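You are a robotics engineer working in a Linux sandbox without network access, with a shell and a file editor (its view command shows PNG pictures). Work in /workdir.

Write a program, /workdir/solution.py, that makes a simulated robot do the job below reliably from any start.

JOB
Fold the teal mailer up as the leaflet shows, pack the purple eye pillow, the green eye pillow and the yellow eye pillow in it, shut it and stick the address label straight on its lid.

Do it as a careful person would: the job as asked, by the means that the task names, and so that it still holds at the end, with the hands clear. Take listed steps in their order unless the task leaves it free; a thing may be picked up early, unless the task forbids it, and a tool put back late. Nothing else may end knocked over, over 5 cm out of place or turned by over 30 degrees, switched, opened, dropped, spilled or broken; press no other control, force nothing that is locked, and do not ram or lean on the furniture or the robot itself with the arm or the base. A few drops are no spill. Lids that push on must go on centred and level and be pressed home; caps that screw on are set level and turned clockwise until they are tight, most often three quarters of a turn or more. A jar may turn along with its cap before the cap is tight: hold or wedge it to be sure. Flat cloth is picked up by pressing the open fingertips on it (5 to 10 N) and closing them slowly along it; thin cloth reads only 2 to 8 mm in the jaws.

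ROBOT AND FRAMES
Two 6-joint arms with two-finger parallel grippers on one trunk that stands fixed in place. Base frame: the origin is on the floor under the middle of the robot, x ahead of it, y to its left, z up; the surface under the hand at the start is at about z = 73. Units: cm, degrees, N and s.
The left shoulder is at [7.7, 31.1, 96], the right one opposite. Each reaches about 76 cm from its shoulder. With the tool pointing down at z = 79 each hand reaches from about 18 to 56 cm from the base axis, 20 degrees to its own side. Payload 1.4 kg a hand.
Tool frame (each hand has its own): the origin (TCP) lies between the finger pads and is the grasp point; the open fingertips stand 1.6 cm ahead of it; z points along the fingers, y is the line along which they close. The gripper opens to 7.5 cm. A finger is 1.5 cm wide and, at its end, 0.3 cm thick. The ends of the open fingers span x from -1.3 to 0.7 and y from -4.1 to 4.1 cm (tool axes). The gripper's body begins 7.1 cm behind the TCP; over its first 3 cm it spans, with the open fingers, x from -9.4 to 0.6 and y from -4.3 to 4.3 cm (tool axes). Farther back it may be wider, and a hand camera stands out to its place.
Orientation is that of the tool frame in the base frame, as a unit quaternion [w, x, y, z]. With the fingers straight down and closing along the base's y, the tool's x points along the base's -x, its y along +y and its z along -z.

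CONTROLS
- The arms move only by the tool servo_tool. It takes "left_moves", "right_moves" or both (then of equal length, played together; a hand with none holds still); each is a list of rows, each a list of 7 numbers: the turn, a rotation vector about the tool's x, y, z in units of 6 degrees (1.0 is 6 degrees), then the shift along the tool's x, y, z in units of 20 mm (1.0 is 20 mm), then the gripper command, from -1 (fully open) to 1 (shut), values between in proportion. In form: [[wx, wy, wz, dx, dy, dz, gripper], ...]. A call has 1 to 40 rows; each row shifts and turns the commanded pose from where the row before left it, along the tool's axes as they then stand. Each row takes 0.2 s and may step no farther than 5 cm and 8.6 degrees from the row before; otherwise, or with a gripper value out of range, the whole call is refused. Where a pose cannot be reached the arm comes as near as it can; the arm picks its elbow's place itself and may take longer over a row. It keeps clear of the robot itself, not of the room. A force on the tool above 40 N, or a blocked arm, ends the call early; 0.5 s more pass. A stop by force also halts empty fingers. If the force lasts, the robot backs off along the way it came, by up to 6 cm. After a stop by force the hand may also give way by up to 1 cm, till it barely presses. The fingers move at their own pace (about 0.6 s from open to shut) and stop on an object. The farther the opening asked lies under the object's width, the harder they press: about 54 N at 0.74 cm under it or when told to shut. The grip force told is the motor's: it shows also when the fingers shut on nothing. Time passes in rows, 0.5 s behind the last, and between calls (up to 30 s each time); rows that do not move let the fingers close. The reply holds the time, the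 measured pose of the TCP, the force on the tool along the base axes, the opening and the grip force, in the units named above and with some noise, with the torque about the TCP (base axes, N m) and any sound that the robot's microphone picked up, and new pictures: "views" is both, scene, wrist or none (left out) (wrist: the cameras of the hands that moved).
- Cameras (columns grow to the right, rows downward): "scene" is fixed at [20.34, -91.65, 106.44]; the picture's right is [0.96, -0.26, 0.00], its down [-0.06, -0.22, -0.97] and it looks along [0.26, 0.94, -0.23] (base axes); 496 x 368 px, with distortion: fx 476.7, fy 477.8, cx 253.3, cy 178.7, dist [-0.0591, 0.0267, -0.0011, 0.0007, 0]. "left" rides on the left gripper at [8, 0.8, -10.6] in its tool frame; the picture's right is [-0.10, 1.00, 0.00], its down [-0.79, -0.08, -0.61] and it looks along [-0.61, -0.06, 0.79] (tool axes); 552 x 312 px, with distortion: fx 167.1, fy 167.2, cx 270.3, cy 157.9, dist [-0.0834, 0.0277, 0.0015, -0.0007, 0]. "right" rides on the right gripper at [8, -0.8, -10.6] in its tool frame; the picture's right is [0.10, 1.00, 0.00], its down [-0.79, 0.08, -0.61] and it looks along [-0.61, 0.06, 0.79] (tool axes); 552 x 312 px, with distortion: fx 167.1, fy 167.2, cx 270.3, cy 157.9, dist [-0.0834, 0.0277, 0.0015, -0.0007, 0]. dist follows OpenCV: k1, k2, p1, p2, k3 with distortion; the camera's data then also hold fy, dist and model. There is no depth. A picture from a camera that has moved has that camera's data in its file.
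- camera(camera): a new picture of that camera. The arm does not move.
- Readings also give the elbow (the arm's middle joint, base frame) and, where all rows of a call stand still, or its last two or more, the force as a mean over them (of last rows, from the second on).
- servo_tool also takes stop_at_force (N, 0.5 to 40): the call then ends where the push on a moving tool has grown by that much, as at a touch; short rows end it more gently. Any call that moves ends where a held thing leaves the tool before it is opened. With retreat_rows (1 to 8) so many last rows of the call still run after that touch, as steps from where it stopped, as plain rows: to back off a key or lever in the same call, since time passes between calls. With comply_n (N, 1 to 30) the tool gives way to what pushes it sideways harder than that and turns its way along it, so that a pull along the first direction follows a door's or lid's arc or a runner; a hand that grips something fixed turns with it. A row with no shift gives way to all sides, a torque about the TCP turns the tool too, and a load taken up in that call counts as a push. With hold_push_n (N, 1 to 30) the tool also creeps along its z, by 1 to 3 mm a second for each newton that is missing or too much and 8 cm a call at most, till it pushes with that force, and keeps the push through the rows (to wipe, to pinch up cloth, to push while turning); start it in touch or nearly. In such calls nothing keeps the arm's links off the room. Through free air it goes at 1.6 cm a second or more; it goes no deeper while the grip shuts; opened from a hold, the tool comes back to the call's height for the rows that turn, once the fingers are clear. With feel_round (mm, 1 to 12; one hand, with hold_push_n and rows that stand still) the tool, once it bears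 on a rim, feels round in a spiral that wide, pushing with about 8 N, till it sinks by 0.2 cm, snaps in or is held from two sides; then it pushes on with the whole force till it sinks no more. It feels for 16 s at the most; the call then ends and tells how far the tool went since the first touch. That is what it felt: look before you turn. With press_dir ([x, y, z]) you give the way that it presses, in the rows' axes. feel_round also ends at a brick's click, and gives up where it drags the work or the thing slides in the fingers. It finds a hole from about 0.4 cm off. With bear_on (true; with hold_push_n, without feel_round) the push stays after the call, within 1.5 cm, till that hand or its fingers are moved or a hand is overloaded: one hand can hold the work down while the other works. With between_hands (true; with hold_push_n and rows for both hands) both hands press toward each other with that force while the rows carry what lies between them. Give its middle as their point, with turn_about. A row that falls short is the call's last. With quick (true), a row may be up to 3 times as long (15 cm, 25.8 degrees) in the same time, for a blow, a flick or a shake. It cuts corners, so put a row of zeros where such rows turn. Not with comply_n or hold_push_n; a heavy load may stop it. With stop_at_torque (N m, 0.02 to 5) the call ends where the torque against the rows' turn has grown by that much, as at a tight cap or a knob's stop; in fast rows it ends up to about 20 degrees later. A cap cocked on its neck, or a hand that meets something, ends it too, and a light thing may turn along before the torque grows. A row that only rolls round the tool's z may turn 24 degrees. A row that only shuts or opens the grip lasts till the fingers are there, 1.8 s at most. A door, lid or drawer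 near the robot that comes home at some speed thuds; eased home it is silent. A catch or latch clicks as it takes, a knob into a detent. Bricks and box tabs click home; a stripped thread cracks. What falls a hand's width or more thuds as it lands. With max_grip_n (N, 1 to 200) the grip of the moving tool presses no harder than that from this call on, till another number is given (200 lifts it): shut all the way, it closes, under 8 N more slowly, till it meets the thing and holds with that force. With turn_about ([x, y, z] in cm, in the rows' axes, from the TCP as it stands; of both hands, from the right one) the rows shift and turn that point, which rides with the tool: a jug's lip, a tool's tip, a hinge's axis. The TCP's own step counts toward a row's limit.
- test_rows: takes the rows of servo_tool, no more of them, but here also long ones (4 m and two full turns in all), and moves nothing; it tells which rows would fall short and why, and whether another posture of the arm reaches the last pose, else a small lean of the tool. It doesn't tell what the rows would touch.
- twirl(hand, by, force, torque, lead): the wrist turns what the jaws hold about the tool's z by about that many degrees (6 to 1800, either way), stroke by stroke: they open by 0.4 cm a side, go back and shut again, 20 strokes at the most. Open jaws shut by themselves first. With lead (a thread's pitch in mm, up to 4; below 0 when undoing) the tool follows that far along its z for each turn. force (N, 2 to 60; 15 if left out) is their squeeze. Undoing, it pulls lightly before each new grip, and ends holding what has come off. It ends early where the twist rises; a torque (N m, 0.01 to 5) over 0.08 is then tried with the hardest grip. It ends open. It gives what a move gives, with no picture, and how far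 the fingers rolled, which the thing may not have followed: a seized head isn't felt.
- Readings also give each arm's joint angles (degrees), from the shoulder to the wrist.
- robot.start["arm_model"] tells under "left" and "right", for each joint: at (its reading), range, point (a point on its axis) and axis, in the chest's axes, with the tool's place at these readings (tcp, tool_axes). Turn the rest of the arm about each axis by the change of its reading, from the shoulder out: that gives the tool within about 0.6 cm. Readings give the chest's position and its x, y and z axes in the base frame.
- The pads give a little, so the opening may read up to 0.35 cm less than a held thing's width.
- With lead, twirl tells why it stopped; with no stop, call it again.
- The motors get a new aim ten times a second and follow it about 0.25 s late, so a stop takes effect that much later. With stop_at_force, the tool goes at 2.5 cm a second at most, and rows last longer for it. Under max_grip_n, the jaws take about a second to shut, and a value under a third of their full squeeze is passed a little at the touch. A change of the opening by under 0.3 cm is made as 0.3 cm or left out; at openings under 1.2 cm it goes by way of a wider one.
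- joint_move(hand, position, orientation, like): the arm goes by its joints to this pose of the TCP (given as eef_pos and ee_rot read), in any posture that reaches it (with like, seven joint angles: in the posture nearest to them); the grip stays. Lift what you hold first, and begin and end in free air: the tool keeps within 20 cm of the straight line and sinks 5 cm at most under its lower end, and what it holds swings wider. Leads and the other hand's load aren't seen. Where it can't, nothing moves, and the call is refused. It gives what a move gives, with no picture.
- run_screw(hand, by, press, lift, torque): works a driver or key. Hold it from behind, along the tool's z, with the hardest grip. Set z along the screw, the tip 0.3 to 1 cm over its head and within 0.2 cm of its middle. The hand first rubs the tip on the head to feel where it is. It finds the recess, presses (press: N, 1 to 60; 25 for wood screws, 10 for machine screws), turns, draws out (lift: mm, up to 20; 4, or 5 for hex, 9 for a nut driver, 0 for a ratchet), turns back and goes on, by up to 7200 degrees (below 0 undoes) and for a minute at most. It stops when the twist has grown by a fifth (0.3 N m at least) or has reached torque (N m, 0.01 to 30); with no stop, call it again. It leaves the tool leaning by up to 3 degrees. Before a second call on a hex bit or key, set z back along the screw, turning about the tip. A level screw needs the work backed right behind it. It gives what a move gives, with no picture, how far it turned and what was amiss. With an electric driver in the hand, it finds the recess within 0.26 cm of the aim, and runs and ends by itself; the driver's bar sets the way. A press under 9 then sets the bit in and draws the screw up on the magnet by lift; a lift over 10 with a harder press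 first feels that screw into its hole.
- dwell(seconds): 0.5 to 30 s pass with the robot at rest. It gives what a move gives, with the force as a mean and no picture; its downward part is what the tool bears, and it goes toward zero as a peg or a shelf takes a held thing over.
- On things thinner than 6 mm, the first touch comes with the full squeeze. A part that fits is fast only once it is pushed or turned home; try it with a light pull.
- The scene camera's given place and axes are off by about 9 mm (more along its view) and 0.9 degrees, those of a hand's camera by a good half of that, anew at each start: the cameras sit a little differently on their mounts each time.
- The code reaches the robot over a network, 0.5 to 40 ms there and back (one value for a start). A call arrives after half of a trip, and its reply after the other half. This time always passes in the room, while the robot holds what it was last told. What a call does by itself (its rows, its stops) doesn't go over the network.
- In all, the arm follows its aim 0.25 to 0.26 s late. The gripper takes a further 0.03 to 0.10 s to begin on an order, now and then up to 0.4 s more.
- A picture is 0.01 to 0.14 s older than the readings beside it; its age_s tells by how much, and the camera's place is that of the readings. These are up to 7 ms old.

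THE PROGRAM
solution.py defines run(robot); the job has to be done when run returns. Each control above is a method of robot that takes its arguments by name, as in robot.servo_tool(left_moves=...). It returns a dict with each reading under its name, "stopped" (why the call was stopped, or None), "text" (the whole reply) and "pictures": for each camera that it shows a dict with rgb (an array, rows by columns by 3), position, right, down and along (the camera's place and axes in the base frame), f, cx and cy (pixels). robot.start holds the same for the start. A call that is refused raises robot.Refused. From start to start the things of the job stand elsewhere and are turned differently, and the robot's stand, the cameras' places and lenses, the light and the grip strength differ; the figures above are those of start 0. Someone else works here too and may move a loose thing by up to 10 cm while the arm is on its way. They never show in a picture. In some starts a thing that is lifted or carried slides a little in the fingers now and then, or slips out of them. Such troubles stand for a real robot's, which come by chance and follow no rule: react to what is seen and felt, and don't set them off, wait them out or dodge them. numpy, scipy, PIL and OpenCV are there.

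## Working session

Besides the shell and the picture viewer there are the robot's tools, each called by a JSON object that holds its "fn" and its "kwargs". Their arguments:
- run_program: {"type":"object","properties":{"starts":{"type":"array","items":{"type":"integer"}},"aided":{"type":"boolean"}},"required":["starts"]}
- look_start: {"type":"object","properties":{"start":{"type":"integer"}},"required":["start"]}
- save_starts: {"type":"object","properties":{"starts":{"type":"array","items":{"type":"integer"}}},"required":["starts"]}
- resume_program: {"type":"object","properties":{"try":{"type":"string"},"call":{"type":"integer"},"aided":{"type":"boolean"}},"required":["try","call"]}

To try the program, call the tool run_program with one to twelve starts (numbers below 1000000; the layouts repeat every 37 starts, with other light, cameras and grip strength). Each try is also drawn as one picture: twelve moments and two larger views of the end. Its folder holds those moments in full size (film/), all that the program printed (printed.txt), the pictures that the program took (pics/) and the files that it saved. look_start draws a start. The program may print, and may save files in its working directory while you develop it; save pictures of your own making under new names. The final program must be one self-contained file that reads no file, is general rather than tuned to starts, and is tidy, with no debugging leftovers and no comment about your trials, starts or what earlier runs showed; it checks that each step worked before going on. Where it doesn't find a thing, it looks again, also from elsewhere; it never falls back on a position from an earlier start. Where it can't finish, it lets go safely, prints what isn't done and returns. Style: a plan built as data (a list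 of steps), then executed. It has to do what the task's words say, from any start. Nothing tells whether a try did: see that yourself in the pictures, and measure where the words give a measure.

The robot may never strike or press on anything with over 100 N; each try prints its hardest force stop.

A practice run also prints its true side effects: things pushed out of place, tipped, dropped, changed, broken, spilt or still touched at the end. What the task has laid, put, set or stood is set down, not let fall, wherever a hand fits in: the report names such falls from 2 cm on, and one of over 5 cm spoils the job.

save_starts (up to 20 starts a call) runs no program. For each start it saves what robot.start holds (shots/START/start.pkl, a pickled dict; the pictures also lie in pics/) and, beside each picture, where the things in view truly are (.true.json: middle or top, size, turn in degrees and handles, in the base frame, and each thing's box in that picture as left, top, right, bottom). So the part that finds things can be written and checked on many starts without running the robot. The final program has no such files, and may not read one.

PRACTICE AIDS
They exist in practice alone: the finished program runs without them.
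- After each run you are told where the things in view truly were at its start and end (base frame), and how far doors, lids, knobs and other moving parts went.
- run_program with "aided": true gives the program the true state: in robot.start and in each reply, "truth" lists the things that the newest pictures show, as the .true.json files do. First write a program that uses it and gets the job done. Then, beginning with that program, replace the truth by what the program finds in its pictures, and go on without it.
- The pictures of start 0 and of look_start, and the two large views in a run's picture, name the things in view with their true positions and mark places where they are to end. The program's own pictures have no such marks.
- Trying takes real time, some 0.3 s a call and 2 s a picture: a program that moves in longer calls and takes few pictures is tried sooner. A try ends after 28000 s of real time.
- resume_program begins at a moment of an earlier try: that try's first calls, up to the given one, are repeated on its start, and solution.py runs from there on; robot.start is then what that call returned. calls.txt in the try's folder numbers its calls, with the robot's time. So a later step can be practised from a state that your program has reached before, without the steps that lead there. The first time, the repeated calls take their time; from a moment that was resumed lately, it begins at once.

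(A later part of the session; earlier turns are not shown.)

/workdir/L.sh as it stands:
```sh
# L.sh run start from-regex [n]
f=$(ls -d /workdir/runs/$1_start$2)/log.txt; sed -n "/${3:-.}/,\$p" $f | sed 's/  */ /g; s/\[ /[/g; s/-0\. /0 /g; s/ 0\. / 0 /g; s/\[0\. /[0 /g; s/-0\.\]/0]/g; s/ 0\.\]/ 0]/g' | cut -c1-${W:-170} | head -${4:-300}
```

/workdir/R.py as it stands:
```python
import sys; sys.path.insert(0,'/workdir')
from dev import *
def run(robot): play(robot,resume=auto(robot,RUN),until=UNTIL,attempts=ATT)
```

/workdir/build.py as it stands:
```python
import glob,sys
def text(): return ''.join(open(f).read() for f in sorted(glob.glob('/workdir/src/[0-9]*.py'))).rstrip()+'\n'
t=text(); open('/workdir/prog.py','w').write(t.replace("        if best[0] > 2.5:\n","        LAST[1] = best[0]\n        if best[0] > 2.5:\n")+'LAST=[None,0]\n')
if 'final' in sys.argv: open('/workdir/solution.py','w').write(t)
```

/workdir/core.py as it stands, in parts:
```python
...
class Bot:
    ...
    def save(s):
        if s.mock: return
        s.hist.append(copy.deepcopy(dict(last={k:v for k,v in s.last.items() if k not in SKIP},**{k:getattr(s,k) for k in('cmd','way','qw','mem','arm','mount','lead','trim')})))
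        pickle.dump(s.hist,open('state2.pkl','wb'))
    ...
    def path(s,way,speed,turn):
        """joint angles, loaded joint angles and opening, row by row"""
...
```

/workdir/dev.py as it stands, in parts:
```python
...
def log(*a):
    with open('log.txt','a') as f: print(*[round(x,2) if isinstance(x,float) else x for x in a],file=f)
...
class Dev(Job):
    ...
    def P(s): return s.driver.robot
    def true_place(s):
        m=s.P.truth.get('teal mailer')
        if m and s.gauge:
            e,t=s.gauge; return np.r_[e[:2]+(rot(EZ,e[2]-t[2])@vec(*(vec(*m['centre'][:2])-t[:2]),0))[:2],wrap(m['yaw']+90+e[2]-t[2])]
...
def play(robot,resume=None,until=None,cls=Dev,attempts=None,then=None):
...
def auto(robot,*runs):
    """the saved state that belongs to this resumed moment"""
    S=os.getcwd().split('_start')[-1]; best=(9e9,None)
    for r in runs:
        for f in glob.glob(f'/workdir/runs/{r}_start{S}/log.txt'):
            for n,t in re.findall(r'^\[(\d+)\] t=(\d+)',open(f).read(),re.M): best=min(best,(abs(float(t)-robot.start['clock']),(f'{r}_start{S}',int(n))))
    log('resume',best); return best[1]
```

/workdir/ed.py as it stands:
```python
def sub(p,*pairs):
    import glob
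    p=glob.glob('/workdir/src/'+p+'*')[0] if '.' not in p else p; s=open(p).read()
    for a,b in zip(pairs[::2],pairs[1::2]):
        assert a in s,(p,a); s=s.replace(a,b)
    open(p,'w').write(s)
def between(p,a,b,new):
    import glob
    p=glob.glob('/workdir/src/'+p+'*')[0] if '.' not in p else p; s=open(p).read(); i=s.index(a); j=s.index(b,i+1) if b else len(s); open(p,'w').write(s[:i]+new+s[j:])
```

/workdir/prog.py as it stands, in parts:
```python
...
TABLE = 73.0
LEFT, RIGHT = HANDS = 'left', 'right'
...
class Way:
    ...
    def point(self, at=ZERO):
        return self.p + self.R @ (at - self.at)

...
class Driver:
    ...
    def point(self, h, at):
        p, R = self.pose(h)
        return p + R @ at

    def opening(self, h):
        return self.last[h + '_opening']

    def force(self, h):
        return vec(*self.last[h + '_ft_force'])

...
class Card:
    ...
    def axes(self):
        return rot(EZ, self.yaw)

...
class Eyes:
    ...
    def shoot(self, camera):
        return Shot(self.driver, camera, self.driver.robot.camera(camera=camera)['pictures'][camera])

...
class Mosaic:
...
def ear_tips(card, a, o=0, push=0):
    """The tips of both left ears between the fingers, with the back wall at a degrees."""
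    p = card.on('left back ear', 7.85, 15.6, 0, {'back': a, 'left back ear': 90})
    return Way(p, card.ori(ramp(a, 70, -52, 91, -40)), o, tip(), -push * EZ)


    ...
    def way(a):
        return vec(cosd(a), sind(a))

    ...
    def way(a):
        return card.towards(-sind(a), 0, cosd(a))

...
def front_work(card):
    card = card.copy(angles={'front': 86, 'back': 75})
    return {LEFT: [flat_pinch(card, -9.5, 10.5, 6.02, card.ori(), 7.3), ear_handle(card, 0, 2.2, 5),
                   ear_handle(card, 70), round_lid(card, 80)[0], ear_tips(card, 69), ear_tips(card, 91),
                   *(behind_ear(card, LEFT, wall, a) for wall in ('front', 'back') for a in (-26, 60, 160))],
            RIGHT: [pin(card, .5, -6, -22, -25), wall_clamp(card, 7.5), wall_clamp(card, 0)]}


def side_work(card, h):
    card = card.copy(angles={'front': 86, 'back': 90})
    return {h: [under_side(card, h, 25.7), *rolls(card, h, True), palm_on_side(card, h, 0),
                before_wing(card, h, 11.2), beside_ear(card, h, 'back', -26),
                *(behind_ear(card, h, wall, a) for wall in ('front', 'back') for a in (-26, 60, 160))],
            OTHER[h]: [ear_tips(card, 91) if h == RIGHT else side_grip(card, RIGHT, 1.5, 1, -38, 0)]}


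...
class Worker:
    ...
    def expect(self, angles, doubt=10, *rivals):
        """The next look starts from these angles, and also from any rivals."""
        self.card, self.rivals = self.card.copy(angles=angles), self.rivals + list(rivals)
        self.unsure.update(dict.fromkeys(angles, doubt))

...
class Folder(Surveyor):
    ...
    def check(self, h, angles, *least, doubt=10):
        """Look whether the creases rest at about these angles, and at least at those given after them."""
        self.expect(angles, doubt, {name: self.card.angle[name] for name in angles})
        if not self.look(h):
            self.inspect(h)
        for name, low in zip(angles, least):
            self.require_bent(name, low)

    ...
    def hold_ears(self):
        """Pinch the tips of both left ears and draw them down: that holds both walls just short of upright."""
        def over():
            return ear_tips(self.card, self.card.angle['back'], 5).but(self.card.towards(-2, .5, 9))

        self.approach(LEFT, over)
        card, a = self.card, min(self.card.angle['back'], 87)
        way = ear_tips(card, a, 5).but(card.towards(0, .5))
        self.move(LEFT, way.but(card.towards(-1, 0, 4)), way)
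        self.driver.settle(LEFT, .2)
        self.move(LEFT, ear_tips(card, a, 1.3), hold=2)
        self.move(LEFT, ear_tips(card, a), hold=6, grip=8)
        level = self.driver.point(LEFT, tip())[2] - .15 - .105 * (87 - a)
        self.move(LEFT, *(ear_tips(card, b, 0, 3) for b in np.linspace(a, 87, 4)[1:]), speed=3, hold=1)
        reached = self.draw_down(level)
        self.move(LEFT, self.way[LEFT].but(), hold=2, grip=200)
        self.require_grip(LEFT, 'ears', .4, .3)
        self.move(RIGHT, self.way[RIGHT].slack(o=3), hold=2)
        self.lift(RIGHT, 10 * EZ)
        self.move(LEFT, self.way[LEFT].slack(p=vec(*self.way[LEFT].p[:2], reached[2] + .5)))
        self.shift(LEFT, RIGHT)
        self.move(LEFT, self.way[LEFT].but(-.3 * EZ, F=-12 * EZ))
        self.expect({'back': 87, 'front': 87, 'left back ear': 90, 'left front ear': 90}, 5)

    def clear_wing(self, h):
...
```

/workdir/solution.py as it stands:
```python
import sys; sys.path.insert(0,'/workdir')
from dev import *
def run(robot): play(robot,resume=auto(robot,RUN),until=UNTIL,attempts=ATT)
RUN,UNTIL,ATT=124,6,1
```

{"fn": "resume_program", "kwargs": {"try": "124_start18", "call": 216, "aided": true}}

```text
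start 18: the program ran to its end; ended at 457 s after 67 calls; force stops 0; side effects: none; picture: runs/128_start18/film.png
truly, at the start (base frame, cm): teal mailer middle [41.2, -0.6, 73.1], turned -89.0 degrees; eye pillow middle [31.9, 32.8, 73.9], turned -10.0 degrees; teal mailer inside top [41.6, -0.6, 73.3], turned -89.0 degrees; eye pillow middle [43.5, 34.4, 73.9], turned -6.0 degrees; eye pillow middle [63.4, 29.8, 73.9], turned -79.0 degrees; address label middle [48.9, -34.4, 80.5], turned -89.0 degrees; teal mailer left inner wall middle [40.9, 20.6, 73.1], turned to 0.0 degrees (shut 90.0, open 0.0); teal mailer left wall top middle [41.0, 17.1, 73.1], turned to 0.0 degrees (shut 90.0, open 0.0); teal mailer left outer wall middle [41.0, 13.5, 73.1], turned to 0.0 degrees (shut 90.0, open 0.0); teal mailer left front ear middle [31.3, 12.8, 73.1], turned to -0.0 degrees (shut 90.0, open 0.0); teal mailer left back ear middle [50.8, 13.0, 73.1], turned to 0.0 degrees (shut 90.0, open 0.0); tear bar middle [33.5, -58.0, 75.4], turned -90.0 degrees; guide rod middle [38.4, -58.0, 75.0], turned -90.0 degrees; bar holder middle [35.7, -58.0, 74.0], turned -90.0 degrees; teal mailer front wall middle [31.3, -0.7, 73.1], turned to 0.0 degrees (shut 90.0, open 0.0); label feeder middle [52.7, -34.4, 76.7], turned -89.0 degrees
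truly, at the end (base frame, cm): teal mailer middle [41.3, 10.7, 73.1], turned -85.0 degrees; eye pillow middle [35.2, 42.7, 73.9], turned -179.0 degrees; teal mailer inside top [41.7, 10.7, 73.3], turned -85.0 degrees; eye pillow middle [43.6, 43.1, 73.9], turned -179.0 degrees; eye pillow middle [52.3, 41.3, 73.9], turned -179.0 degrees; address label middle [48.9, -34.4, 80.5], turned -89.0 degrees; teal mailer right wall top middle [42.2, 0.2, 79.6], turned to 91.6 degrees (shut 90.0, open 0.0); teal mailer right front ear middle [38.4, -0.1, 76.4], turned to 89.6 degrees (shut 90.0, open 0.0); teal mailer right outer wall middle [42.2, -0.2, 76.4], turned to 89.6 degrees (shut 90.0, open 0.0); teal mailer right inner wall middle [42.2, 0.6, 76.4], turned to 87.8 degrees (shut 90.0, open 0.0); teal mailer right lid wing middle [49.8, -0.8, 86.3], turned to -4.9 degrees (shut 90.0, open 0.0); teal mailer right back ear middle [45.9, 0.5, 76.4], turned to 89.6 degrees (shut 90.0, open 0.0); teal mailer front wall middle [34.5, 10.1, 76.4], turned to 86.8 degrees (shut 90.0, open 0.0); teal mailer lid middle [48.6, 11.3, 86.1], turned to -1.2 degrees (shut 90.0, open 0.0); teal mailer back wall middle [48.1, 11.2, 76.4], turned to 87.8 degrees (shut 90.0, open 0.0); teal mailer tuck flap middle [49.1, 11.3, 95.5], turned to 0.1 degrees (shut 90.0, open 0.0)
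truly, parts that move: teal mailer left inner wall turns from 90 (shut) to 0 (open) degrees: 0 at the start, -0.1 to 0 on the way, -0.1 at the end; teal mailer left wall top turns from 90 (shut) to 0 (open) degrees: 0 at the start, 0 to 0.1 on the way, 0.1 at the end; teal mailer left outer wall turns from 90 (shut) to 0 (open) degrees: 0 at the start, 0 to 7.1 on the way, 0.6 at the end; teal mailer left front ear turns from 90 (shut) to 0 (open) degrees: -0 at the start, -0 to 89.9 on the way, 87.1 at the end; teal mailer left back ear turns from 90 (shut) to 0 (open) degrees: 0 at the start, 0 to 89.9 on the way, 84.1 at the end; teal mailer front wall turns from 90 (shut) to 0 (open) degrees: 0 at the start, 0 to 86.8 on the way, 86.8 at the end; teal mailer right front ear turns from 90 (shut) to 0 (open) degrees: 0.7 at the start, 0.7 to 168.5 on the way, 89.6 at the end; teal mailer left lid wing turns from 90 (shut) to 0 (open) degrees: 9.5 at the start, 9.5 to 9.5 on the way, 9.5 at the end
```

{"fn": "resume_program", "kwargs": {"try": "124_start29", "call": 243, "aided": true}}

```text
start 29: the program ran to its end; ended at 464 s after 70 calls; force stops 1, the hardest at 40 N; side effects: order box left back ear is still touched; picture: runs/129_start29/film.png
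truly, at the start (base frame, cm): teal mailer middle [33.3, -7.6, 73.1], turned -70.0 degrees; eye pillow middle [29.7, 26.7, 73.9], turned -27.0 degrees; teal mailer inside top [33.7, -7.4, 73.3], turned -70.0 degrees; eye pillow middle [41.7, 24.5, 73.9], turned 10.0 degrees; eye pillow middle [53.7, 28.9, 73.9], turned -143.0 degrees; address label middle [51.4, -34.8, 80.5], turned -103.0 degrees; teal mailer left inner wall middle [26.0, 12.3, 73.1], turned to 0.0 degrees (shut 90.0, open 0.0); teal mailer left back ear middle [37.8, 8.5, 73.1], turned to 0.0 degrees (shut 90.0, open 0.0); teal mailer left wall top middle [27.2, 9.0, 73.1], turned to 0.0 degrees (shut 90.0, open 0.0); teal mailer left outer wall middle [28.4, 5.7, 73.1], turned to 0.0 degrees (shut 90.0, open 0.0); teal mailer left lid wing middle [47.7, 10.7, 73.1], turned to 0.0 degrees (shut 90.0, open 0.0); teal mailer front wall middle [24.1, -11.0, 73.1], turned to 0.0 degrees (shut 90.0, open 0.0); teal mailer left front ear middle [19.5, 1.7, 73.1], turned to -0.0 degrees (shut 90.0, open 0.0); teal mailer right front ear middle [28.8, -23.6, 73.1], turned to -0.0 degrees (shut 90.0, open 0.0); foam insert middle [36.7, 43.5, 75.3], turned -89.0 degrees; teal mailer back wall middle [42.6, -4.1, 73.1], turned to -0.0 degrees (shut 90.0, open 0.0)
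truly, at the end (base frame, cm): teal mailer middle [44.3, -0.6, 73.2], turned -67.0 degrees; eye pillow middle [35.0, 36.3, 73.9], turned 180.0 degrees; teal mailer inside top [44.7, -0.5, 73.4], turned -67.0 degrees; eye pillow middle [42.6, 36.7, 73.9], turned 0.0 degrees; eye pillow middle [52.2, 34.5, 74.8], turned 180.0 degrees; address label middle [51.4, -34.8, 80.5], turned -103.0 degrees; teal mailer left outer wall middle [38.8, 12.3, 73.3], turned to 0.7 degrees (shut 90.0, open 0.0); teal mailer left back ear middle [43.3, 11.6, 76.4], turned to 66.9 degrees (shut 90.0, open 0.0); teal mailer left wall top middle [37.3, 15.6, 73.3], turned to 0.2 degrees (shut 90.0, open 0.0); teal mailer left front ear middle [33.4, 7.4, 77.3], turned to 66.3 degrees (shut 90.0, open 0.0); teal mailer right inner wall middle [52.7, -20.1, 73.3], turned to -0.0 degrees (shut 90.0, open 0.0); teal mailer left inner wall middle [36.0, 18.9, 73.4], turned to -0.0 degrees (shut 90.0, open 0.0); teal mailer right wall top middle [51.3, -16.9, 73.2], turned to 0.6 degrees (shut 90.0, open 0.0); teal mailer left lid wing middle [45.1, 12.9, 86.5], turned to 12.8 degrees (shut 90.0, open 0.0); label feeder middle [55.1, -35.7, 76.7], turned -103.0 degrees; teal mailer right outer wall middle [49.9, -13.6, 73.2], turned to 0.1 degrees (shut 90.0, open 0.0)
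truly, parts that move: teal mailer left inner wall turns from 90 (shut) to 0 (open) degrees: 0 at the start, -0.1 to 0 on the way, -0 at the end; teal mailer left back ear turns from 90 (shut) to 0 (open) degrees: 0 at the start, 0 to 89 on the way, 66.9 at the end; teal mailer left wall top turns from 90 (shut) to 0 (open) degrees: 0 at the start, 0 to 0.2 on the way, 0.2 at the end; teal mailer left outer wall turns from 90 (shut) to 0 (open) degrees: 0 at the start, 0 to 4.9 on the way, 0.7 at the end; teal mailer left lid wing turns from 90 (shut) to 0 (open) degrees: 0 at the start, 0 to 12.8 on the way, 12.8 at the end; teal mailer front wall turns from 90 (shut) to 0 (open) degrees: 0 at the start, 0 to 86.5 on the way, 70.6 at the end; teal mailer left front ear turns from 90 (shut) to 0 (open) degrees: -0 at the start, -0 to 88.7 on the way, 66.3 at the end; teal mailer right front ear turns from 90 (shut) to 0 (open) degrees: -0 at the start, -0.1 to 46.9 on the way, 20.9 at the end
gave up: fold the front and the right side
```

```bash
cd /workdir; for d in $(ls -d runs/* | tail -2); do echo $d; grep -v "held thing" $d/log.txt | sed 's/  */ /g' | cut -c1-150; done
```

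```text
runs/128_start18
resume (0.19999999999998863, ('124_start18', 216))
[216] t=361 6.4 hold_ears
 look#0 l 299/5 [40.5 1.4 -0.4] err [-0.1 -0.2 -0.2] front=86 Lfe=87(83) Lbe=84 Lw=10 Rbe=-13 
 gaps [0.19]
[230] t=384 6.5 fold_ear right back
 look#2 r 305/14 [39.4 10.2 0.1] err [-0.1 -0.1 0.3] front=86 back=87 Lfe=89 Lbe=89 Lw=10 Rbe=-13 
 look#4 r 283/17 [39.3 10.2 -0.6] err [-0. -0.1 0.6] front=86 back=87 Lfe=90 Lbe=90 Rbe=91(95) 
[237] t=396 6.6 fold_ear right front
 look#6 r 332/23 [39.3 10.3 -0.6] err [-0.1 -0.1 0.5] front=86 back=87 Lfe=90 Lbe=90 Lw=10 
 look#8 r 359/18 [39.4 10. -0.1] err [-0. -0.3 0.1] front=87 back=87 Lfe=89 Lbe=89 Lw=10 Rfe=90 Rbe=90(94) 
[244] t=405 6.7 clear_wing right
[247] t=411 6.8 lock_side right
 look#10 r 338/21 [39.9 10. 2.5] err [-0.1 0. 0.7] front=87 back=88 Lfe=87 Lbe=88(92) Lw=10 
 look#12 r 330/20 [39.9 10. 2.6] err [-0.1 -0. 0.7] front=87 back=88 Lfe=87 Lbe=88(92) Lw=10 
 note#14 rolled [40.4 10.5 2.8] 0 Ro=90 Rt=99 Ri=37
 right err [0. 0.6 0.7] rot [ 0.5 -0.6 0.8] o 3.22 F [-2. -2. 5.]
 shut [1.6, 1.25]
 !! heard: click, click
 latch [0.9, 0.86]
 note#16 latched [40.8 10.8 4.8] 0 front=87 Ro=90 Rt=93 Ri=88 Rw=-5
 right err [-0.6 0.3 -0.5] rot [-0.8 0.4 2.1] o 1.5 F [-2. -0. 12.]
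[272] t=443 6.9 off_side left
[275] t=447 6.10 home left
[276] t=449 6.11 seat_side right
 note#18 seated [40.6 10.3 3.8] 0 front=87 back=88 Lw=10 Ro=90 Rt=92 Ri=88 Rw=-5
 right err [-0.7 0.1 -0.5] rot [-0.5 1.1 1.1] o 1.36 F [-1. 1. 15.]
[279] t=452 6.12 off_side right
 note#20 end [40.6 10.3 3.8] 0 front=87 back=88 Lw=10 Ro=90 Rt=92 Ri=88 Rw=-5
[283] END t=457 181 s real
runs/129_start29
resume (0.39999999999997726, ('124_start29', 243))
[243] t=377 6.4 hold_ears
 look#0 l 246/17 [40.3 -4.3 -4.8] err [ 0. -0.1 -0.9] front=86 Lfe=85 Lbe=80 Lw=13 
 gaps [0.25]
[259] t=400 6.5 fold_ear right back
 look#2 r 299/33 [41. -0.1 5.6] err [ 0.5 0.2 -1.5] back=84(89) Lfe=77(90) Lbe=82(86) Lw=13 Rbe=-13 
 look#4 r 301/33 [41. -0.1 5.7] err [ 0.5 0.3 -1.4] front=56(87) back=84(89) Lfe=77(90) Lbe=82 Lw=13 Rbe=-13 
 look#6 r 265/28 [41.1 -0.2 5.7] err [ 0.5 0.2 -1.4] back=84(88) Lfe=76(90) Lbe=82 Lw=13 Rbe=90 
[269] t=413 6.6 fold_ear right front
 look#8 r 298/44 [40.9 -0.1 6. ] err [ 0.3 0.3 -1.1] front=56(86) back=84 Lfe=76(91) Lbe=82 Lw=13 off [ 0.5 -0. 0.3]
 look#10 r 297/29 [43.3 0.7 21.5] err [-0.2 -0.1 -0.6] front=71 back=92 Lfe=56(91) Lbe=72(84) Lw=13 Rfe=21(91) Rbe=89 
[276] t=422 6.7 clear_wing right
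[279] t=429 6.8 lock_side right
 look#12 r 326/39 [44.9 0.5 28.9] err [-0.1 -0.1 -0.2] back=92 Lfe=62(91) Lbe=66(83) Lw=13 Rfe=21(91) 
 look#14 r 300/44 [44.9 0.5 29. ] err [-0. -0.2 -0.1] back=92 Lfe=63(91) Lbe=66(83) Lw=13 off [-0.1 -0.3 0.1]
 note#16 rolled [44.3 -0.4 26.1] 0 back=92 Lfe=64 Lbe=66 Rfe=21
 right err [-0.7 -0.5 -1. ] rot [-1.6 1.4 -0.3] o 3.19 F [-1. -0. 1.]
 shut [0.23, 0.23]
 look#18 r 297/30 [44.2 -0.4 26.4] err [-0.1 -0.1 0.3] back=92 Lfe=65(91) Lbe=66(83) Lw=13 Ri=-0(21) 
 look#20 r 302/33 [44.2 -0.5 26.3] err [-0.1 -0.1 0.2] back=92 Lfe=65(91) Lbe=66(82) Lw=13 Ri=-0(21) 
 STOP stopped in row 5 (right hand): the force on the tool passed its limit of 7
 TROUBLE stopped in row 5 (right hand): the force on the tool passed its limit at 40 N (the readings are from after the stop); the commanded pose is n
 note#22 trouble [43.9 -0.9 23.1] 1 Lfe=66 Lbe=67 Lw=13
GAVE UP 199 s real
```

```bash
cd /workdir; cat crop.py | head -20; ls runs/129_start29/pics | head -12; ls runs/126_start29/pics | head -30 | tr '\n' ' '; python3 - <<'E'
from PIL import Image
import glob
f=sorted(glob.glob('runs/129_start29/pics/*.png'))[:4]
ims=[Image.open(x).resize((Image.open(x).width*3//2,Image.open(x).height*3//2)) for x in f]
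W=Image.new('RGB',(1600,1110))
for i,im in enumerate(ims): W.paste(im,((i%2)*830,(i//2)*555))
W.save('v/a.png'); print(f)
E
```

```text
"""crop.py RUN_startS scale cols idx... (idx as in log.txt: look#/note#)"""
import cv2,numpy as np,sys,glob
d='/workdir/runs/'+sys.argv[1].replace('_','_start') if 'start' not in sys.argv[1] else '/workdir/runs/'+sys.argv[1]
fs=sorted(glob.glob(d+'/pics/*.png'),key=lambda f:int(f.split('/')[-1].split('_')[0])); fs=[f for f in fs if not f.split('/')[-1].startswith('000')]; fs=fs[1:] if 'scene' in fs[0] and 'scene' in fs[1] else fs; k=float(sys.argv[2]); cols=int(sys.argv[3]); T=[]
for n in sys.argv[4:]:
    f=fs[int(n)]; im=cv2.imread(f)
    if 'scene' in f: im=im[70:330,80:410]
    else: im=cv2.resize(im[:,78:474],(330,260),interpolation=cv2.INTER_AREA)
    im=cv2.resize(im,None,fx=k,fy=k,interpolation=cv2.INTER_CUBIC); cv2.putText(im,n+f.split('_')[-1][0],(5,18),0,.6,(0,255,255),2); T.append(im)
T+=[T[0]*0]*(-len(T)%cols); cv2.imwrite('/workdir/v/a.png',np.vstack([np.hstack(T[i:i+cols]) for i in range(0,len(T),cols)]))
280_scene.json
280_scene.png
282_left.json
282_left.png
283_scene.json
283_scene.png
299_right.json
299_right.png
300_scene.json
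300_scene.png
302_right.json
302_right.png
279_scene.json 279_scene.png 281_left.json 281_left.png 282_scene.json 282_scene.png 286_scene.json 286_scene.png 287_right.json 287_right.png 289_scene.json 289_scene.png 290_right.json 290_right.png 292_scene.json 292_scene.png 293_right.json 293_right.png 295_scene.json 295_scene.png 296_right.json 296_right.png 298_scene.json 298_scene.png 299_right.json 299_right.png 301_scene.json 301_scene.png 302_right.json 302_right.png ['runs/129_start29/pics/280_scene.png', 'runs/129_start29/pics/282_left.png', 'runs/129_start29/pics/283_scene.png', 'runs/129_start29/pics/299_right.png']
```

View /workdir/v/a.png

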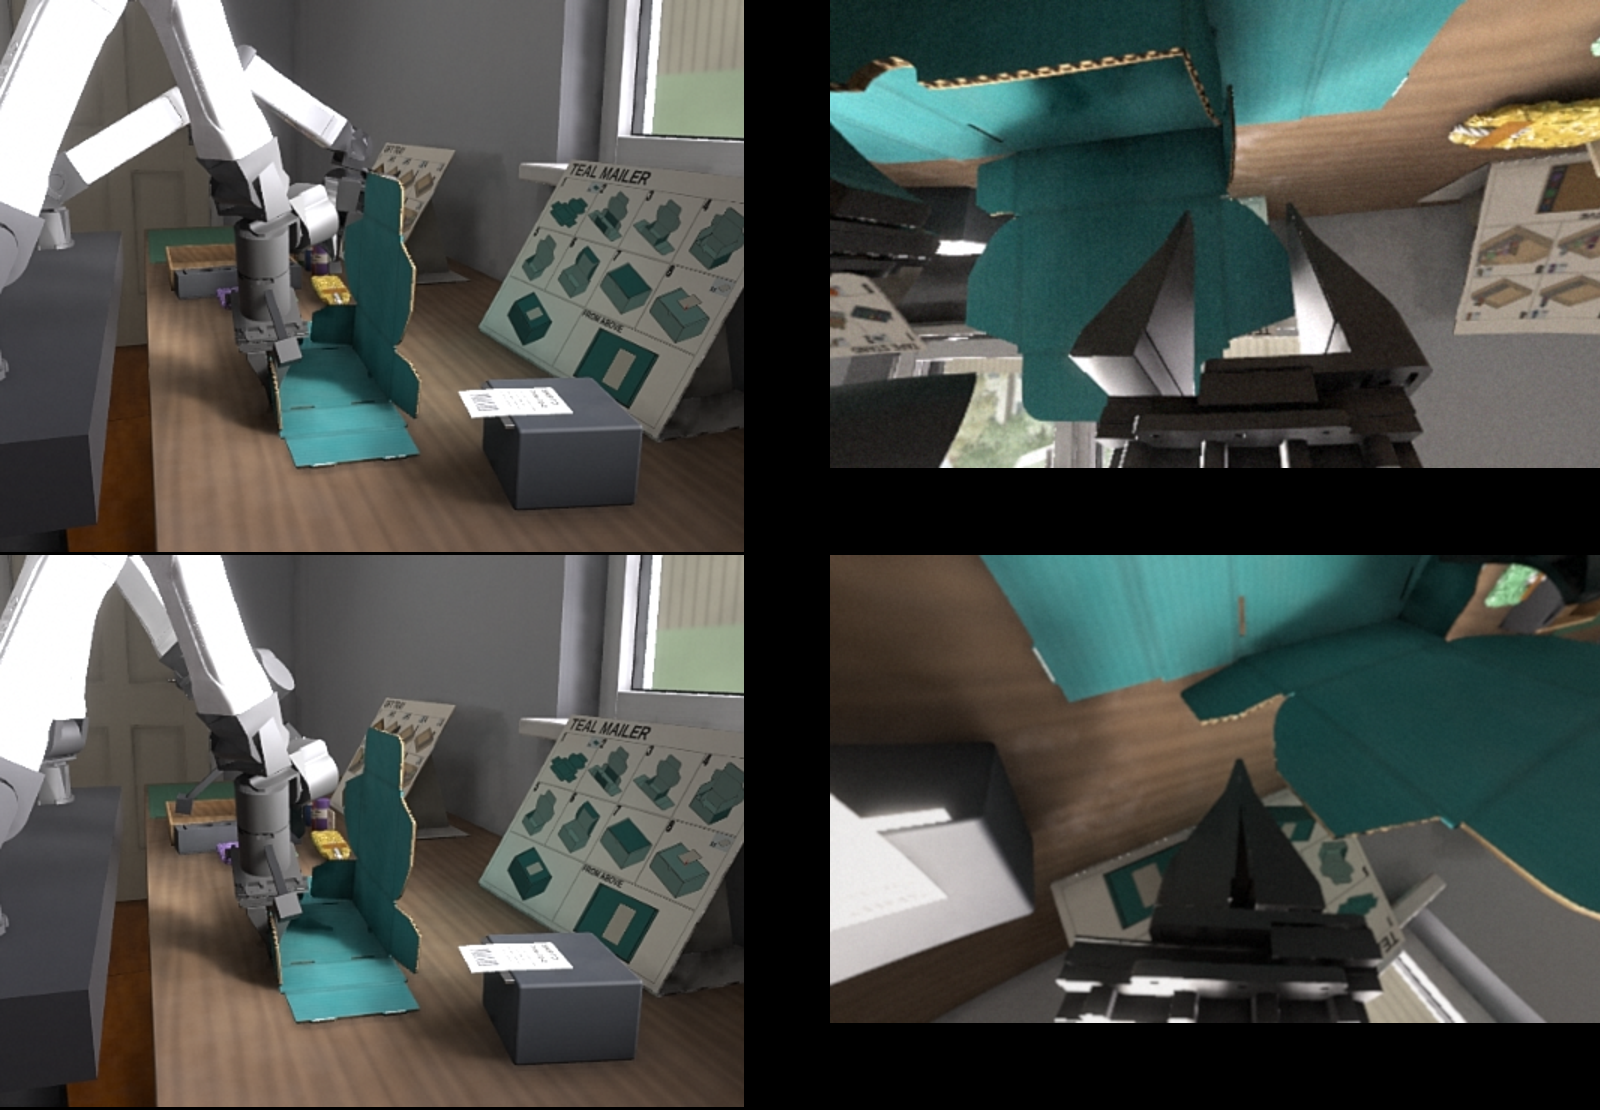

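```bash
cd /workdir; cat > Z.py <<'E'
import sys; sys.path.insert(0,'/workdir')
from dev import *
def st(s,tag):
    s.P.truth={}; n=s.P.pics; s.eyes.shoot(LEFT); s.eyes.shoot(RIGHT)
    T=s.P.truth; w=s.way[LEFT]; A=s.card.axes()
    log(f'#{n}',tag,'b/f',*[T.get(n,{}).get('now') for n in('back wall','front wall','left back ear','left front ear')],'tilt',T.get('teal mailer',{}).get('tilt'),s.true_place(),'p',((s.driver.point(LEFT,w.at)-s.card.centre)@A).round(2).tolist(),'cmd %.2f'%(w.p[2]-TABLE),'F',(s.driver.force(LEFT)@A).round(),'o',s.driver.opening(LEFT),s.driver.last['left_grip_force'])
def exp(s):
    move=s.driver.move; k=[0]
    def traced(ways,*a,**kw):
        move(ways,*a,**kw); k[0]+=1
        if s.way[LEFT].o<1.5 and k[0]>2: st(s,k[0])
    s.driver.move=traced; s.hold_ears()
def run(robot): play(robot,resume=auto(robot,124),then=exp)
E
cp Z.py solution.py
```

```text
(no output)
```

{"fn": "resume_program", "kwargs": {"try": "124_start29", "call": 243, "aided": true}}

```text
start 29: the program ran to its end; ended at 398 s after 34 calls; force stops 0; side effects: order box left back ear is still touched; order box left front ear is still touched; picture: runs/130_start29/film.png
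truly, at the start (base frame, cm): teal mailer middle [33.3, -7.6, 73.1], turned -70.0 degrees; eye pillow middle [29.7, 26.7, 73.9], turned -27.0 degrees; teal mailer inside top [33.7, -7.4, 73.3], turned -70.0 degrees; eye pillow middle [41.7, 24.5, 73.9], turned 10.0 degrees; eye pillow middle [53.7, 28.9, 73.9], turned -143.0 degrees; address label middle [51.4, -34.8, 80.5], turned -103.0 degrees; teal mailer left inner wall middle [26.0, 12.3, 73.1], turned to 0.0 degrees (shut 90.0, open 0.0); teal mailer left back ear middle [37.8, 8.5, 73.1], turned to 0.0 degrees (shut 90.0, open 0.0); teal mailer left wall top middle [27.2, 9.0, 73.1], turned to 0.0 degrees (shut 90.0, open 0.0); teal mailer left outer wall middle [28.4, 5.7, 73.1], turned to 0.0 degrees (shut 90.0, open 0.0); teal mailer left lid wing middle [47.7, 10.7, 73.1], turned to 0.0 degrees (shut 90.0, open 0.0); teal mailer front wall middle [24.1, -11.0, 73.1], turned to 0.0 degrees (shut 90.0, open 0.0); teal mailer left front ear middle [19.5, 1.7, 73.1], turned to -0.0 degrees (shut 90.0, open 0.0); teal mailer right front ear middle [28.8, -23.6, 73.1], turned to -0.0 degrees (shut 90.0, open 0.0); foam insert middle [36.7, 43.5, 75.3], turned -89.0 degrees; teal mailer back wall middle [42.6, -4.1, 73.1], turned to -0.0 degrees (shut 90.0, open 0.0)
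truly, at the end (base frame, cm): teal mailer middle [41.1, -0.1, 73.2], turned -82.0 degrees; eye pillow middle [35.0, 36.3, 73.9], turned 180.0 degrees; teal mailer inside top [41.5, 0.0, 73.3], turned -82.0 degrees; eye pillow middle [42.6, 36.7, 73.9], turned 0.0 degrees; eye pillow middle [52.2, 34.5, 74.8], turned 180.0 degrees; address label middle [51.4, -34.8, 80.5], turned -103.0 degrees; teal mailer left back ear middle [43.5, 11.3, 76.5], turned to 81.6 degrees (shut 90.0, open 0.0); teal mailer left outer wall middle [39.1, 13.9, 73.2], turned to 0.1 degrees (shut 90.0, open 0.0); teal mailer left front ear middle [33.7, 10.3, 77.3], turned to 73.9 degrees (shut 90.0, open 0.0); teal mailer left wall top middle [38.6, 17.4, 73.2], turned to 0.0 degrees (shut 90.0, open 0.0); teal mailer right front ear middle [34.7, -14.6, 75.8], turned to -0.1 degrees (shut 90.0, open 0.0); teal mailer left inner wall middle [38.2, 20.9, 73.2], turned to -0.1 degrees (shut 90.0, open 0.0); teal mailer left lid wing middle [46.6, 12.9, 86.3], turned to 12.7 degrees (shut 90.0, open 0.0); teal mailer back wall middle [48.0, 0.9, 76.4], turned to 84.5 degrees (shut 90.0, open 0.0); teal mailer front wall middle [32.8, -1.2, 75.9], turned to 57.2 degrees (shut 90.0, open 0.0); teal mailer right outer wall middle [43.0, -14.0, 73.2], turned to 0.2 degrees (shut 90.0, open 0.0)
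truly, parts that move: teal mailer left inner wall turns from 90 (shut) to 0 (open) degrees: 0 at the start, -0.1 to 0 on the way, -0.1 at the end; teal mailer left back ear turns from 90 (shut) to 0 (open) degrees: 0 at the start, 0 to 88.9 on the way, 81.6 at the end; teal mailer left wall top turns from 90 (shut) to 0 (open) degrees: 0 at the start, 0 to 0.1 on the way, 0 at the end; teal mailer left outer wall turns from 90 (shut) to 0 (open) degrees: 0 at the start, 0 to 0.1 on the way, 0.1 at the end; teal mailer left lid wing turns from 90 (shut) to 0 (open) degrees: 0 at the start, 0 to 12.7 on the way, 12.7 at the end; teal mailer front wall turns from 90 (shut) to 0 (open) degrees: 0 at the start, 0 to 86.5 on the way, 57.2 at the end; teal mailer left front ear turns from 90 (shut) to 0 (open) degrees: -0 at the start, -0 to 88.7 on the way, 73.9 at the end; teal mailer right front ear turns from 90 (shut) to 0 (open) degrees: -0 at the start, -0.1 to -0 on the way, -0.1 at the end
```

```bash
cd /workdir; for d in $(ls -d runs/* | tail -1); do echo $d; grep -v "held thing" $d/log.txt | sed 's/  */ /g' | cut -c1-170; done
```

```text
runs/130_start29
resume (0.39999999999997726, ('124_start29', 243))
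 look#0 l 247/18 [40.3 -4.3 -4.8] err [ 0. -0.1 -0.9] front=86 Lfe=85 Lbe=80 Lw=13 
#2 3 b/f None 86.4 81.8 85.4 tilt 0 [40.3 -4.2 -3.9] p [1.69, 10.58, 1.57] cmd 1.62 F [0. 0. 1.] o 1.28 0.4
#4 4 b/f None 86.5 88.8 88.4 tilt 0 [40.3 -4.2 -3.9] p [1.67, 10.41, 1.61] cmd 1.62 F [0. 0. 1.] o 0.27 9.2
#6 5 b/f None 86.5 88.7 88.4 tilt 0 [40.3 -4.2 -3.9] p [1.68, 10.51, 1.57] cmd 1.62 F [-0. 0. 2.] o 0.27 9.5
#8 6 b/f None 86.5 88.6 88.3 tilt 0 [40.3 -4.2 -3.9] p [1.63, 10.51, 1.45] cmd 1.51 F [-0. -0. 4.] o 0.27 9.3
#10 7 b/f None 86.5 88.6 88.5 tilt 0 [40.3 -4.2 -3.9] p [1.61, 10.47, 1.44] cmd 1.51 F [-1. -0. 3.] o 0.21 58.0
#12 8 b/f None 85.8 88.9 88.7 tilt 0 [40.3 -4.2 -3.9] p [1.61, 10.46, 1.44] cmd 1.51 F [-1. -0. 4.] o 0.21 58.1
#14 9 b/f 85.7 84.5 88.9 88.7 tilt 0 [40.3 -4.2 -3.9] p [1.61, 10.46, 1.44] cmd 1.51 F [-1. 1. 4.] o 0.21 57.9
#16 10 b/f 84.4 59.1 88.9 87.8 tilt 1 [40.3 -4.2 -3.9] p [1.64, 10.46, 1.87] cmd 1.95 F [ 1. -1. -1.] o 0.21 58.4
#18 11 b/f 84.1 56.8 83.1 76.9 tilt 1 [40.5 -0.7 6.1] p [-0.37, 14.56, 1.89] cmd 1.95 F [ 2. -1. -0.] o 0.21 58.6
#20 12 b/f 84.5 57.2 81.6 73.9 tilt 0 [40.7 -0.5 8.1] p [1.24, 10.59, 1.44] cmd 1.65 F [ 2. 2. 17.] o 0.21 57.7
```

```bash
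cd /workdir; cat > e2.py <<'E'
from ed import *
sub('7a',"7.85, 15.6, 0, {'back': a","7.85, 16.15, 0, {'back': a","ear_tips(card, 69), ear_tips(card, 91)","ear_tips(card, 69), ear_tips(card, 87)","[ear_tips(card, 91) if h","[ear_tips(card, 87) if h")
sub('8b',"""        self.expect({'back': 87, 'front': 87, 'left back ear': 90, 'left front ear': 90}, 5)
""","""        self.expect({'left back ear': 90, 'left front ear': 90}, 5, {'front': 55})
        self.check(RIGHT, {'front': 87, 'back': 87}, 74, doubt=5)
""")
E
PYTHONPATH=. python3 e2.py; python3 build.py; (cat R.py; echo "RUN,UNTIL,ATT=124,6,1") > solution.py; cat src/8a_survey.py | sed -n 95,235p; sh L.sh 124 19 'pack green' 22; sh L.sh 124 28 'take_label' 12;  sh L.sh 124 31 'take_label' 22
```

```text
            lack = lack + (np.maximum(.5 - np.array(list(room.values())), 0) ** 2).sum(0).reshape(len(p), -1).sum(1)
        return lack

    def choose_sites(self):
        """The folding keeps to the right of the room that the pillows need."""
        last = None
        for part, (_, _, xs) in PARTS.items():
            places = vec(*itertools.product(xs, range(-14, 15, 2), (0, -8, 8, -16)))
            x, y, yaw = places.T
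            liked = min(self.blocks['foam'].centre[1] - 50, 1) if part not in ('pack', 'lid', 'shut') else 1
            cost = .03 * (x - xs[0]) ** 2 + .006 * (y - liked) ** 2 + .004 * yaw ** 2
            cost += .3 * (places != last).any(1) + (0 if last is None else .004 * (yaw - last[2]) ** 2)
            last = self.sites[part] = places[(self.crowding(part, places) + cost).argmin()]

    def needed_room(self):
        """Balls that fill what the card and the left hand will take up low over the table."""
        cards, balls = [self.card.copy((self.card.place() + self.sites['flat']) / 2)], []
        for part in ('flat', 'front', RIGHT, LEFT):
            work, angles, _ = PARTS[part]
            cards.append(Card(*self.sites[part]).copy(angles=angles))
            for way in work(cards[-1])[LEFT]:
                balls.append(np.column_stack(self.arm[LEFT].balls(self.arm[LEFT].joints(way), way.o)[:2]))
        balls = np.vstack(balls + [balls_round(card.cloud(), .8) for card in cards])
        return balls[balls[:, 2] - balls[:, 3] < TABLE + 4]

    def parking(self, colour, balls):
        """Free places for a pillow in three rows beside the foam, best first, each with the room left to the balls."""
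        others = [block for name, block in self.blocks.items() if name != colour]
        points, spots = self.card.cloud(), []
        for x, y in itertools.product((35, 43.5, 52), self.blocks['foam'].centre[1] - np.arange(9.8, 24, 1.)):
            spot = Block((x, y, TABLE + PILLOW[2] / 2), 90, PILLOW, 0)
            rim = spot.centre + vec(*itertools.product((-6, -3, 0, 3, 6), (-4.2, 0, 4.2), (0,))) @ spot.R.T
            if min(block.distance(rim).min() for block in others) > .9 and spot.distance(points).min() > 1.5:
                spots.append((min(room_to(spot, balls), 1.5), spot))
        return sorted(spots, key=lambda found: .02 * abs(found[1].centre[0] - 43) - found[0])

    def clear_pillows(self):
        """Lay aside the pillows that would be in the way, and first those that take up the places for them."""
        balls, loose = self.needed_room(), list(COLOURS)
        for _ in range(5):
            rooms = {colour: room_to(self.blocks[colour], balls) for colour in loose}
            spots = {colour: found for colour in loose if (found := self.parking(colour, balls))}
            if not spots or min(rooms.values()) > .3:
                return
            colour = max(spots, key=lambda colour: spots[colour][0][0] + 1.2 * (rooms[colour] <= .3))
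            best = spots[colour][0][0]
            if best < rooms[colour] <= .3 or self.transfer(colour, [s for r, s in spots[colour] if r > best - 1], 55):
                loose.remove(colour)
            else:
                self.drag(colour)

    def pillow_grips(self, colour, spots, steepest):
        """How to grip a pillow and how to set it down at one of the spots; None if there is no room for that."""
        pillow, card = self.blocks.pop(colour), self.card.raised()

        def take(*grip):
            return [pillow_grip(pillow, *grip).but(z * EZ) for z in (0, 4)]

        def put(spot, *grip):
            return [pillow_grip(spot, *grip).but(z * EZ, o=6.3) for z in (0, 4)]

        found = None
        for tilt in (t for t in (0, -10, 10, -20, 20, -32, 32, -44, 44, -55, 55) if abs(t) <= steepest):
            grip, room = self.choose(LEFT, take, (0, 180), [tilt], [0], (0, 8, -8), (0, 14, -14), card=card)
            if room > 0:
                goal, room = self.choose(LEFT, put, spots, (180, 0), [tilt], [0], (0, -8, 8, -12, 12), card=card)
                if room > 0:
                    found = grip, put(*goal)[0].but(o=0), goal[0]
                    break
        self.blocks[colour] = pillow
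        return found

    def see_pillow(self, colour):
        """Look closely at a pillow; tells whether it still lies where it was thought to."""
        before = self.blocks[colour]
        now = find_pillow(self.views(LEFT), colour, before.centre, 15) or self.seek(colour)
        now.yaw = before.yaw + wrap(now.yaw - before.yaw, 180)
        self.blocks[colour] = Block(now.centre, now.yaw, PILLOW, 0)
        return norm(now.centre - before.centre) < 1.5 and abs(now.yaw - before.yaw) < 8

    def transfer(self, colour, spots, steepest):
        """Take a pillow to one of the spots; False if it cannot be gripped for that."""
        for _ in range(4):
            found = self.pillow_grips(colour, spots, steepest)
            if not found:
                return False
            grip, goal, spot = found
            self.go(LEFT, pillow_grip(self.blocks[colour], *grip).but(7 * EZ))
            if self.see_pillow(colour) and self.carry_pillow(colour, pillow_grip(self.blocks[colour], *grip), goal):
                self.blocks[colour] = spot
                return True
        raise Trouble(f'the {colour} pillow keeps getting away')

    def carry_pillow(self, colour, way, goal):
        """Tells whether the pillow stayed in the fingers until it was set down."""
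        def holds():
            return abs(self.gap(LEFT, 5.1) - 5.2) < .8

        self.move(LEFT, way.but(3 * EZ), way.but(.3 * EZ))
        self.driver.settle(LEFT, .25)
        self.move(LEFT, way, way.but(o=0), hold=6, grip=12)
        self.move(LEFT, way.but(4.5 * EZ, o=0), speed=12)
        pillow, walled = self.blocks.pop(colour), self.card.raised() is not None
        try:
            if holds():
                self.arm[LEFT].load = pillow_balls(pillow, way)
                self.go(LEFT, goal.but(vec(0, 0, TABLE + 9.5 - goal.p[2] if walled else 4.5)))
            arrived = holds()
            if arrived:
                self.move(LEFT, goal.but(1.5 * EZ), goal, speed=7)
                self.driver.settle(LEFT, .25)
                arrived = holds()
        finally:
            self.arm[LEFT].load, self.blocks[colour] = np.zeros((0, 5)), pillow
        self.move(LEFT, self.way[LEFT].but(o=6.3), hold=2)
        self.move(LEFT, self.way[LEFT].but(self.way[LEFT].R[:, 2] * (-8 if walled else -4)), grip=200)
        if not arrived:
            self.blocks[colour] = self.seek(colour)
        return arrived

    def drag(self, colour):
        """Draw a pillow that cannot be gripped where it lies towards the middle of the left arm's reach."""
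        def make(along, tilt, roll):
            pillow = self.blocks[colour]
            heading = np.degrees(np.arctan2(*(pillow.centre - self.arm[LEFT].base)[1::-1]))
            R = rot(EZ, heading) @ rot(EY, tilt) @ rot(EZ, roll) @ DOWN
            return [Way(pillow.centre + pillow.R @ vec(along, 0, PILLOW[2] / 2 + z), R, 0, tip()) for z in (4, .6)]

        goal = vec(42, self.blocks['foam'].centre[1] - 15, TABLE)
        nearer = np.sign((goal - self.blocks[colour].centre) @ self.blocks[colour].R[:, 0])
        grip, _ = self.choose(LEFT, make, (3 * nearer, 0), (0, -20, -35, -50, 20), (0, 30, -30))
        self.go(LEFT, make(*grip)[0])
        self.see_pillow(colour)
        way, towards = make(*grip)[1].but(-.6 * EZ), (goal - self.blocks[colour].centre) * (1, 1, 0)
        shift = unit(towards) * min(norm(towards), 9)
        self.move(LEFT, way.but(2 * EZ), way, way.but(F=-3 * EZ), way.but(shift, F=-3 * EZ), speed=5)
        self.lift(LEFT, 6 * EZ)
        self.blocks[colour].centre += shift
        self.see_pillow(colour)


[395] t=626 9.0 pack green
 look#116 l 469/18 [41.3 -1.9 3.8] err [0.2 -0.2 0.7] Lw=-3 
 pillow#118 green True [43.2 38.7 73.9] 91 err [-0.1 0.2 0 ] 1 tilt 0
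 STOP stopped in row 19 (left hand): the held thing left the tool; the comma of 24
 carried green [43.2 38.7 73.4] -> [42.3 -1.8 75.9] False [5.12, 0.0]
 pillow#123 green True [30.7 9.1 73.9] -89 err [0.2 -0.4 0 ] 1 tilt 0
 STOP stopped in row 1 (left hand): the force on the tool passed its limit a of 1
 TROUBLE stopped in row 1 (left hand): the force on the tool passed its limit at 45 N (the readings are from after the stop); the commanded pose is now the measured one [
 note#124 trouble [41.2 -1.6 3.2] 0 front=89 back=89 Lw=-3 Ro=90 Rt=81 Ri=99
 RECOVER
 look#127 lr 657/32 [41.4 -1.8 3.2] err [0.2 -0.2 0.1] Lw=-3 Ri=99 
[436] t=678 9.0 pack green
 look#130 l 443/24 [41.4 -1.9 3.1] err [0.2 -0.3 0 ] Lw=-3 Ri=99 
 pillow#132 green True [30.7 9.1 73.9] -90 err [0.2 -0.4 0 ] 0 tilt 0
 force[442] left [-10. 0 31.]
 STOP stopped in row 1 (left hand): the force on the tool passed its limit a of 1
 TROUBLE stopped in row 1 (left hand): the force on the tool passed its limit at 56 N (the readings are from after the stop); the commanded pose is now the measured one [
 note#133 trouble [41.2 -1.4 3.2] 0 front=89 back=89 Ro=90 Rt=80 Ri=99
 RECOVER
 look#136 lr 632/37 [41.4 -1.6 3.1] err [0.2 -0.2 -0.1] Lw=-3 Ri=99(90) 
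[456] t=696 9.0 pack green
 look#139 l 439/18 [41.4 -1.7 2.8] err [0.2 -0.3 -0.3] Lw=-3 Ri=99(88) 
[555] t=856 14.0 take_label
 label#174 False [29.2 -46.4 80.5] -13 err [-29.7 -5.8 0 ] -33
 TROUBLE the right hand cannot reach []
 note#175 trouble None None Lw=103
 RECOVER
 look#178 lr 675/31 [45.6 2.5 11.2] lid=91(86) 
[565] t=866 14.0 take_label
 TROUBLE the right hand cannot reach []
 note#181 trouble None None front=89 lid=91 Li=87 Ro=90 Rt=86 Ri=93
 RECOVER
 look#184 lr 676/30 [45.6 2.5 11.2] lid=91(86) 
[573] t=868 14.0 take_label
[470] t=741 14.0 take_label
 label#155 False [59.5 -32.8 80.5] -71 err [5.7 3.8 0 ] -90
 label#156 True [59.6 -32.4 80.5] -65 err [5.8 4.2 0 ] -84
 hold#157 False [15. -3.2 -0.4] -> [15. -3.2 -0.4] label {'yaw': -71.0, 'tilt': 0}
[486] t=770 15.0 lay_label
 look#159 r 415/26 [46. 2.4 14.1] err [-0.1 0 0.4] lid=91 tuck=88 Lw=103(90) Rw=94 
[500] t=795 15.1 press_label
[506] t=805 15.2 check_label
 look#161 l 512/18 [46. 2.3 13.9] err [-0.1 -0.1 0.3] lid=91 tuck=88 Rw=94 
 LABEL#163 (array([-5.8, -13.1, 0 ]), np.float64(-94.0)) true (array([-1.9, -37.7, 0.5]), np.float64(5.7), 0, [80.4, 80.6])
 TROUBLE the label is askew []
 note#164 trouble [46.1 2.4 13.6] 0 front=89 back=91 lid=91 tuck=88 Lt=86 Li=94 Ro=90 Rt=87 Ri=92 Rw=94
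 RECOVER
 look#167 lr 645/35 [46.1 2.4 13.8] lid=91(87) 
[518] t=813 15.0 lay_label
[518] t=813 15.1 press_label
[524] t=826 15.2 check_label
 look#170 l 396/32 [46.2 2.3 14.3] lid=91 tuck=88(81) 
 LABEL#172 (array([-5.9, -13.1, 0 ]), np.float64(-85.0)) true (array([-2.3, -37.6, 0.5]), np.float64(5.3), 0, [80.4, 80.6])
 TROUBLE the label is askew []
 note#173 trouble None None front=89 back=91 lid=91 tuck=88 Lt=86 Li=94 Ro=90 Rt=87 Ri=92
 RECOVER
```

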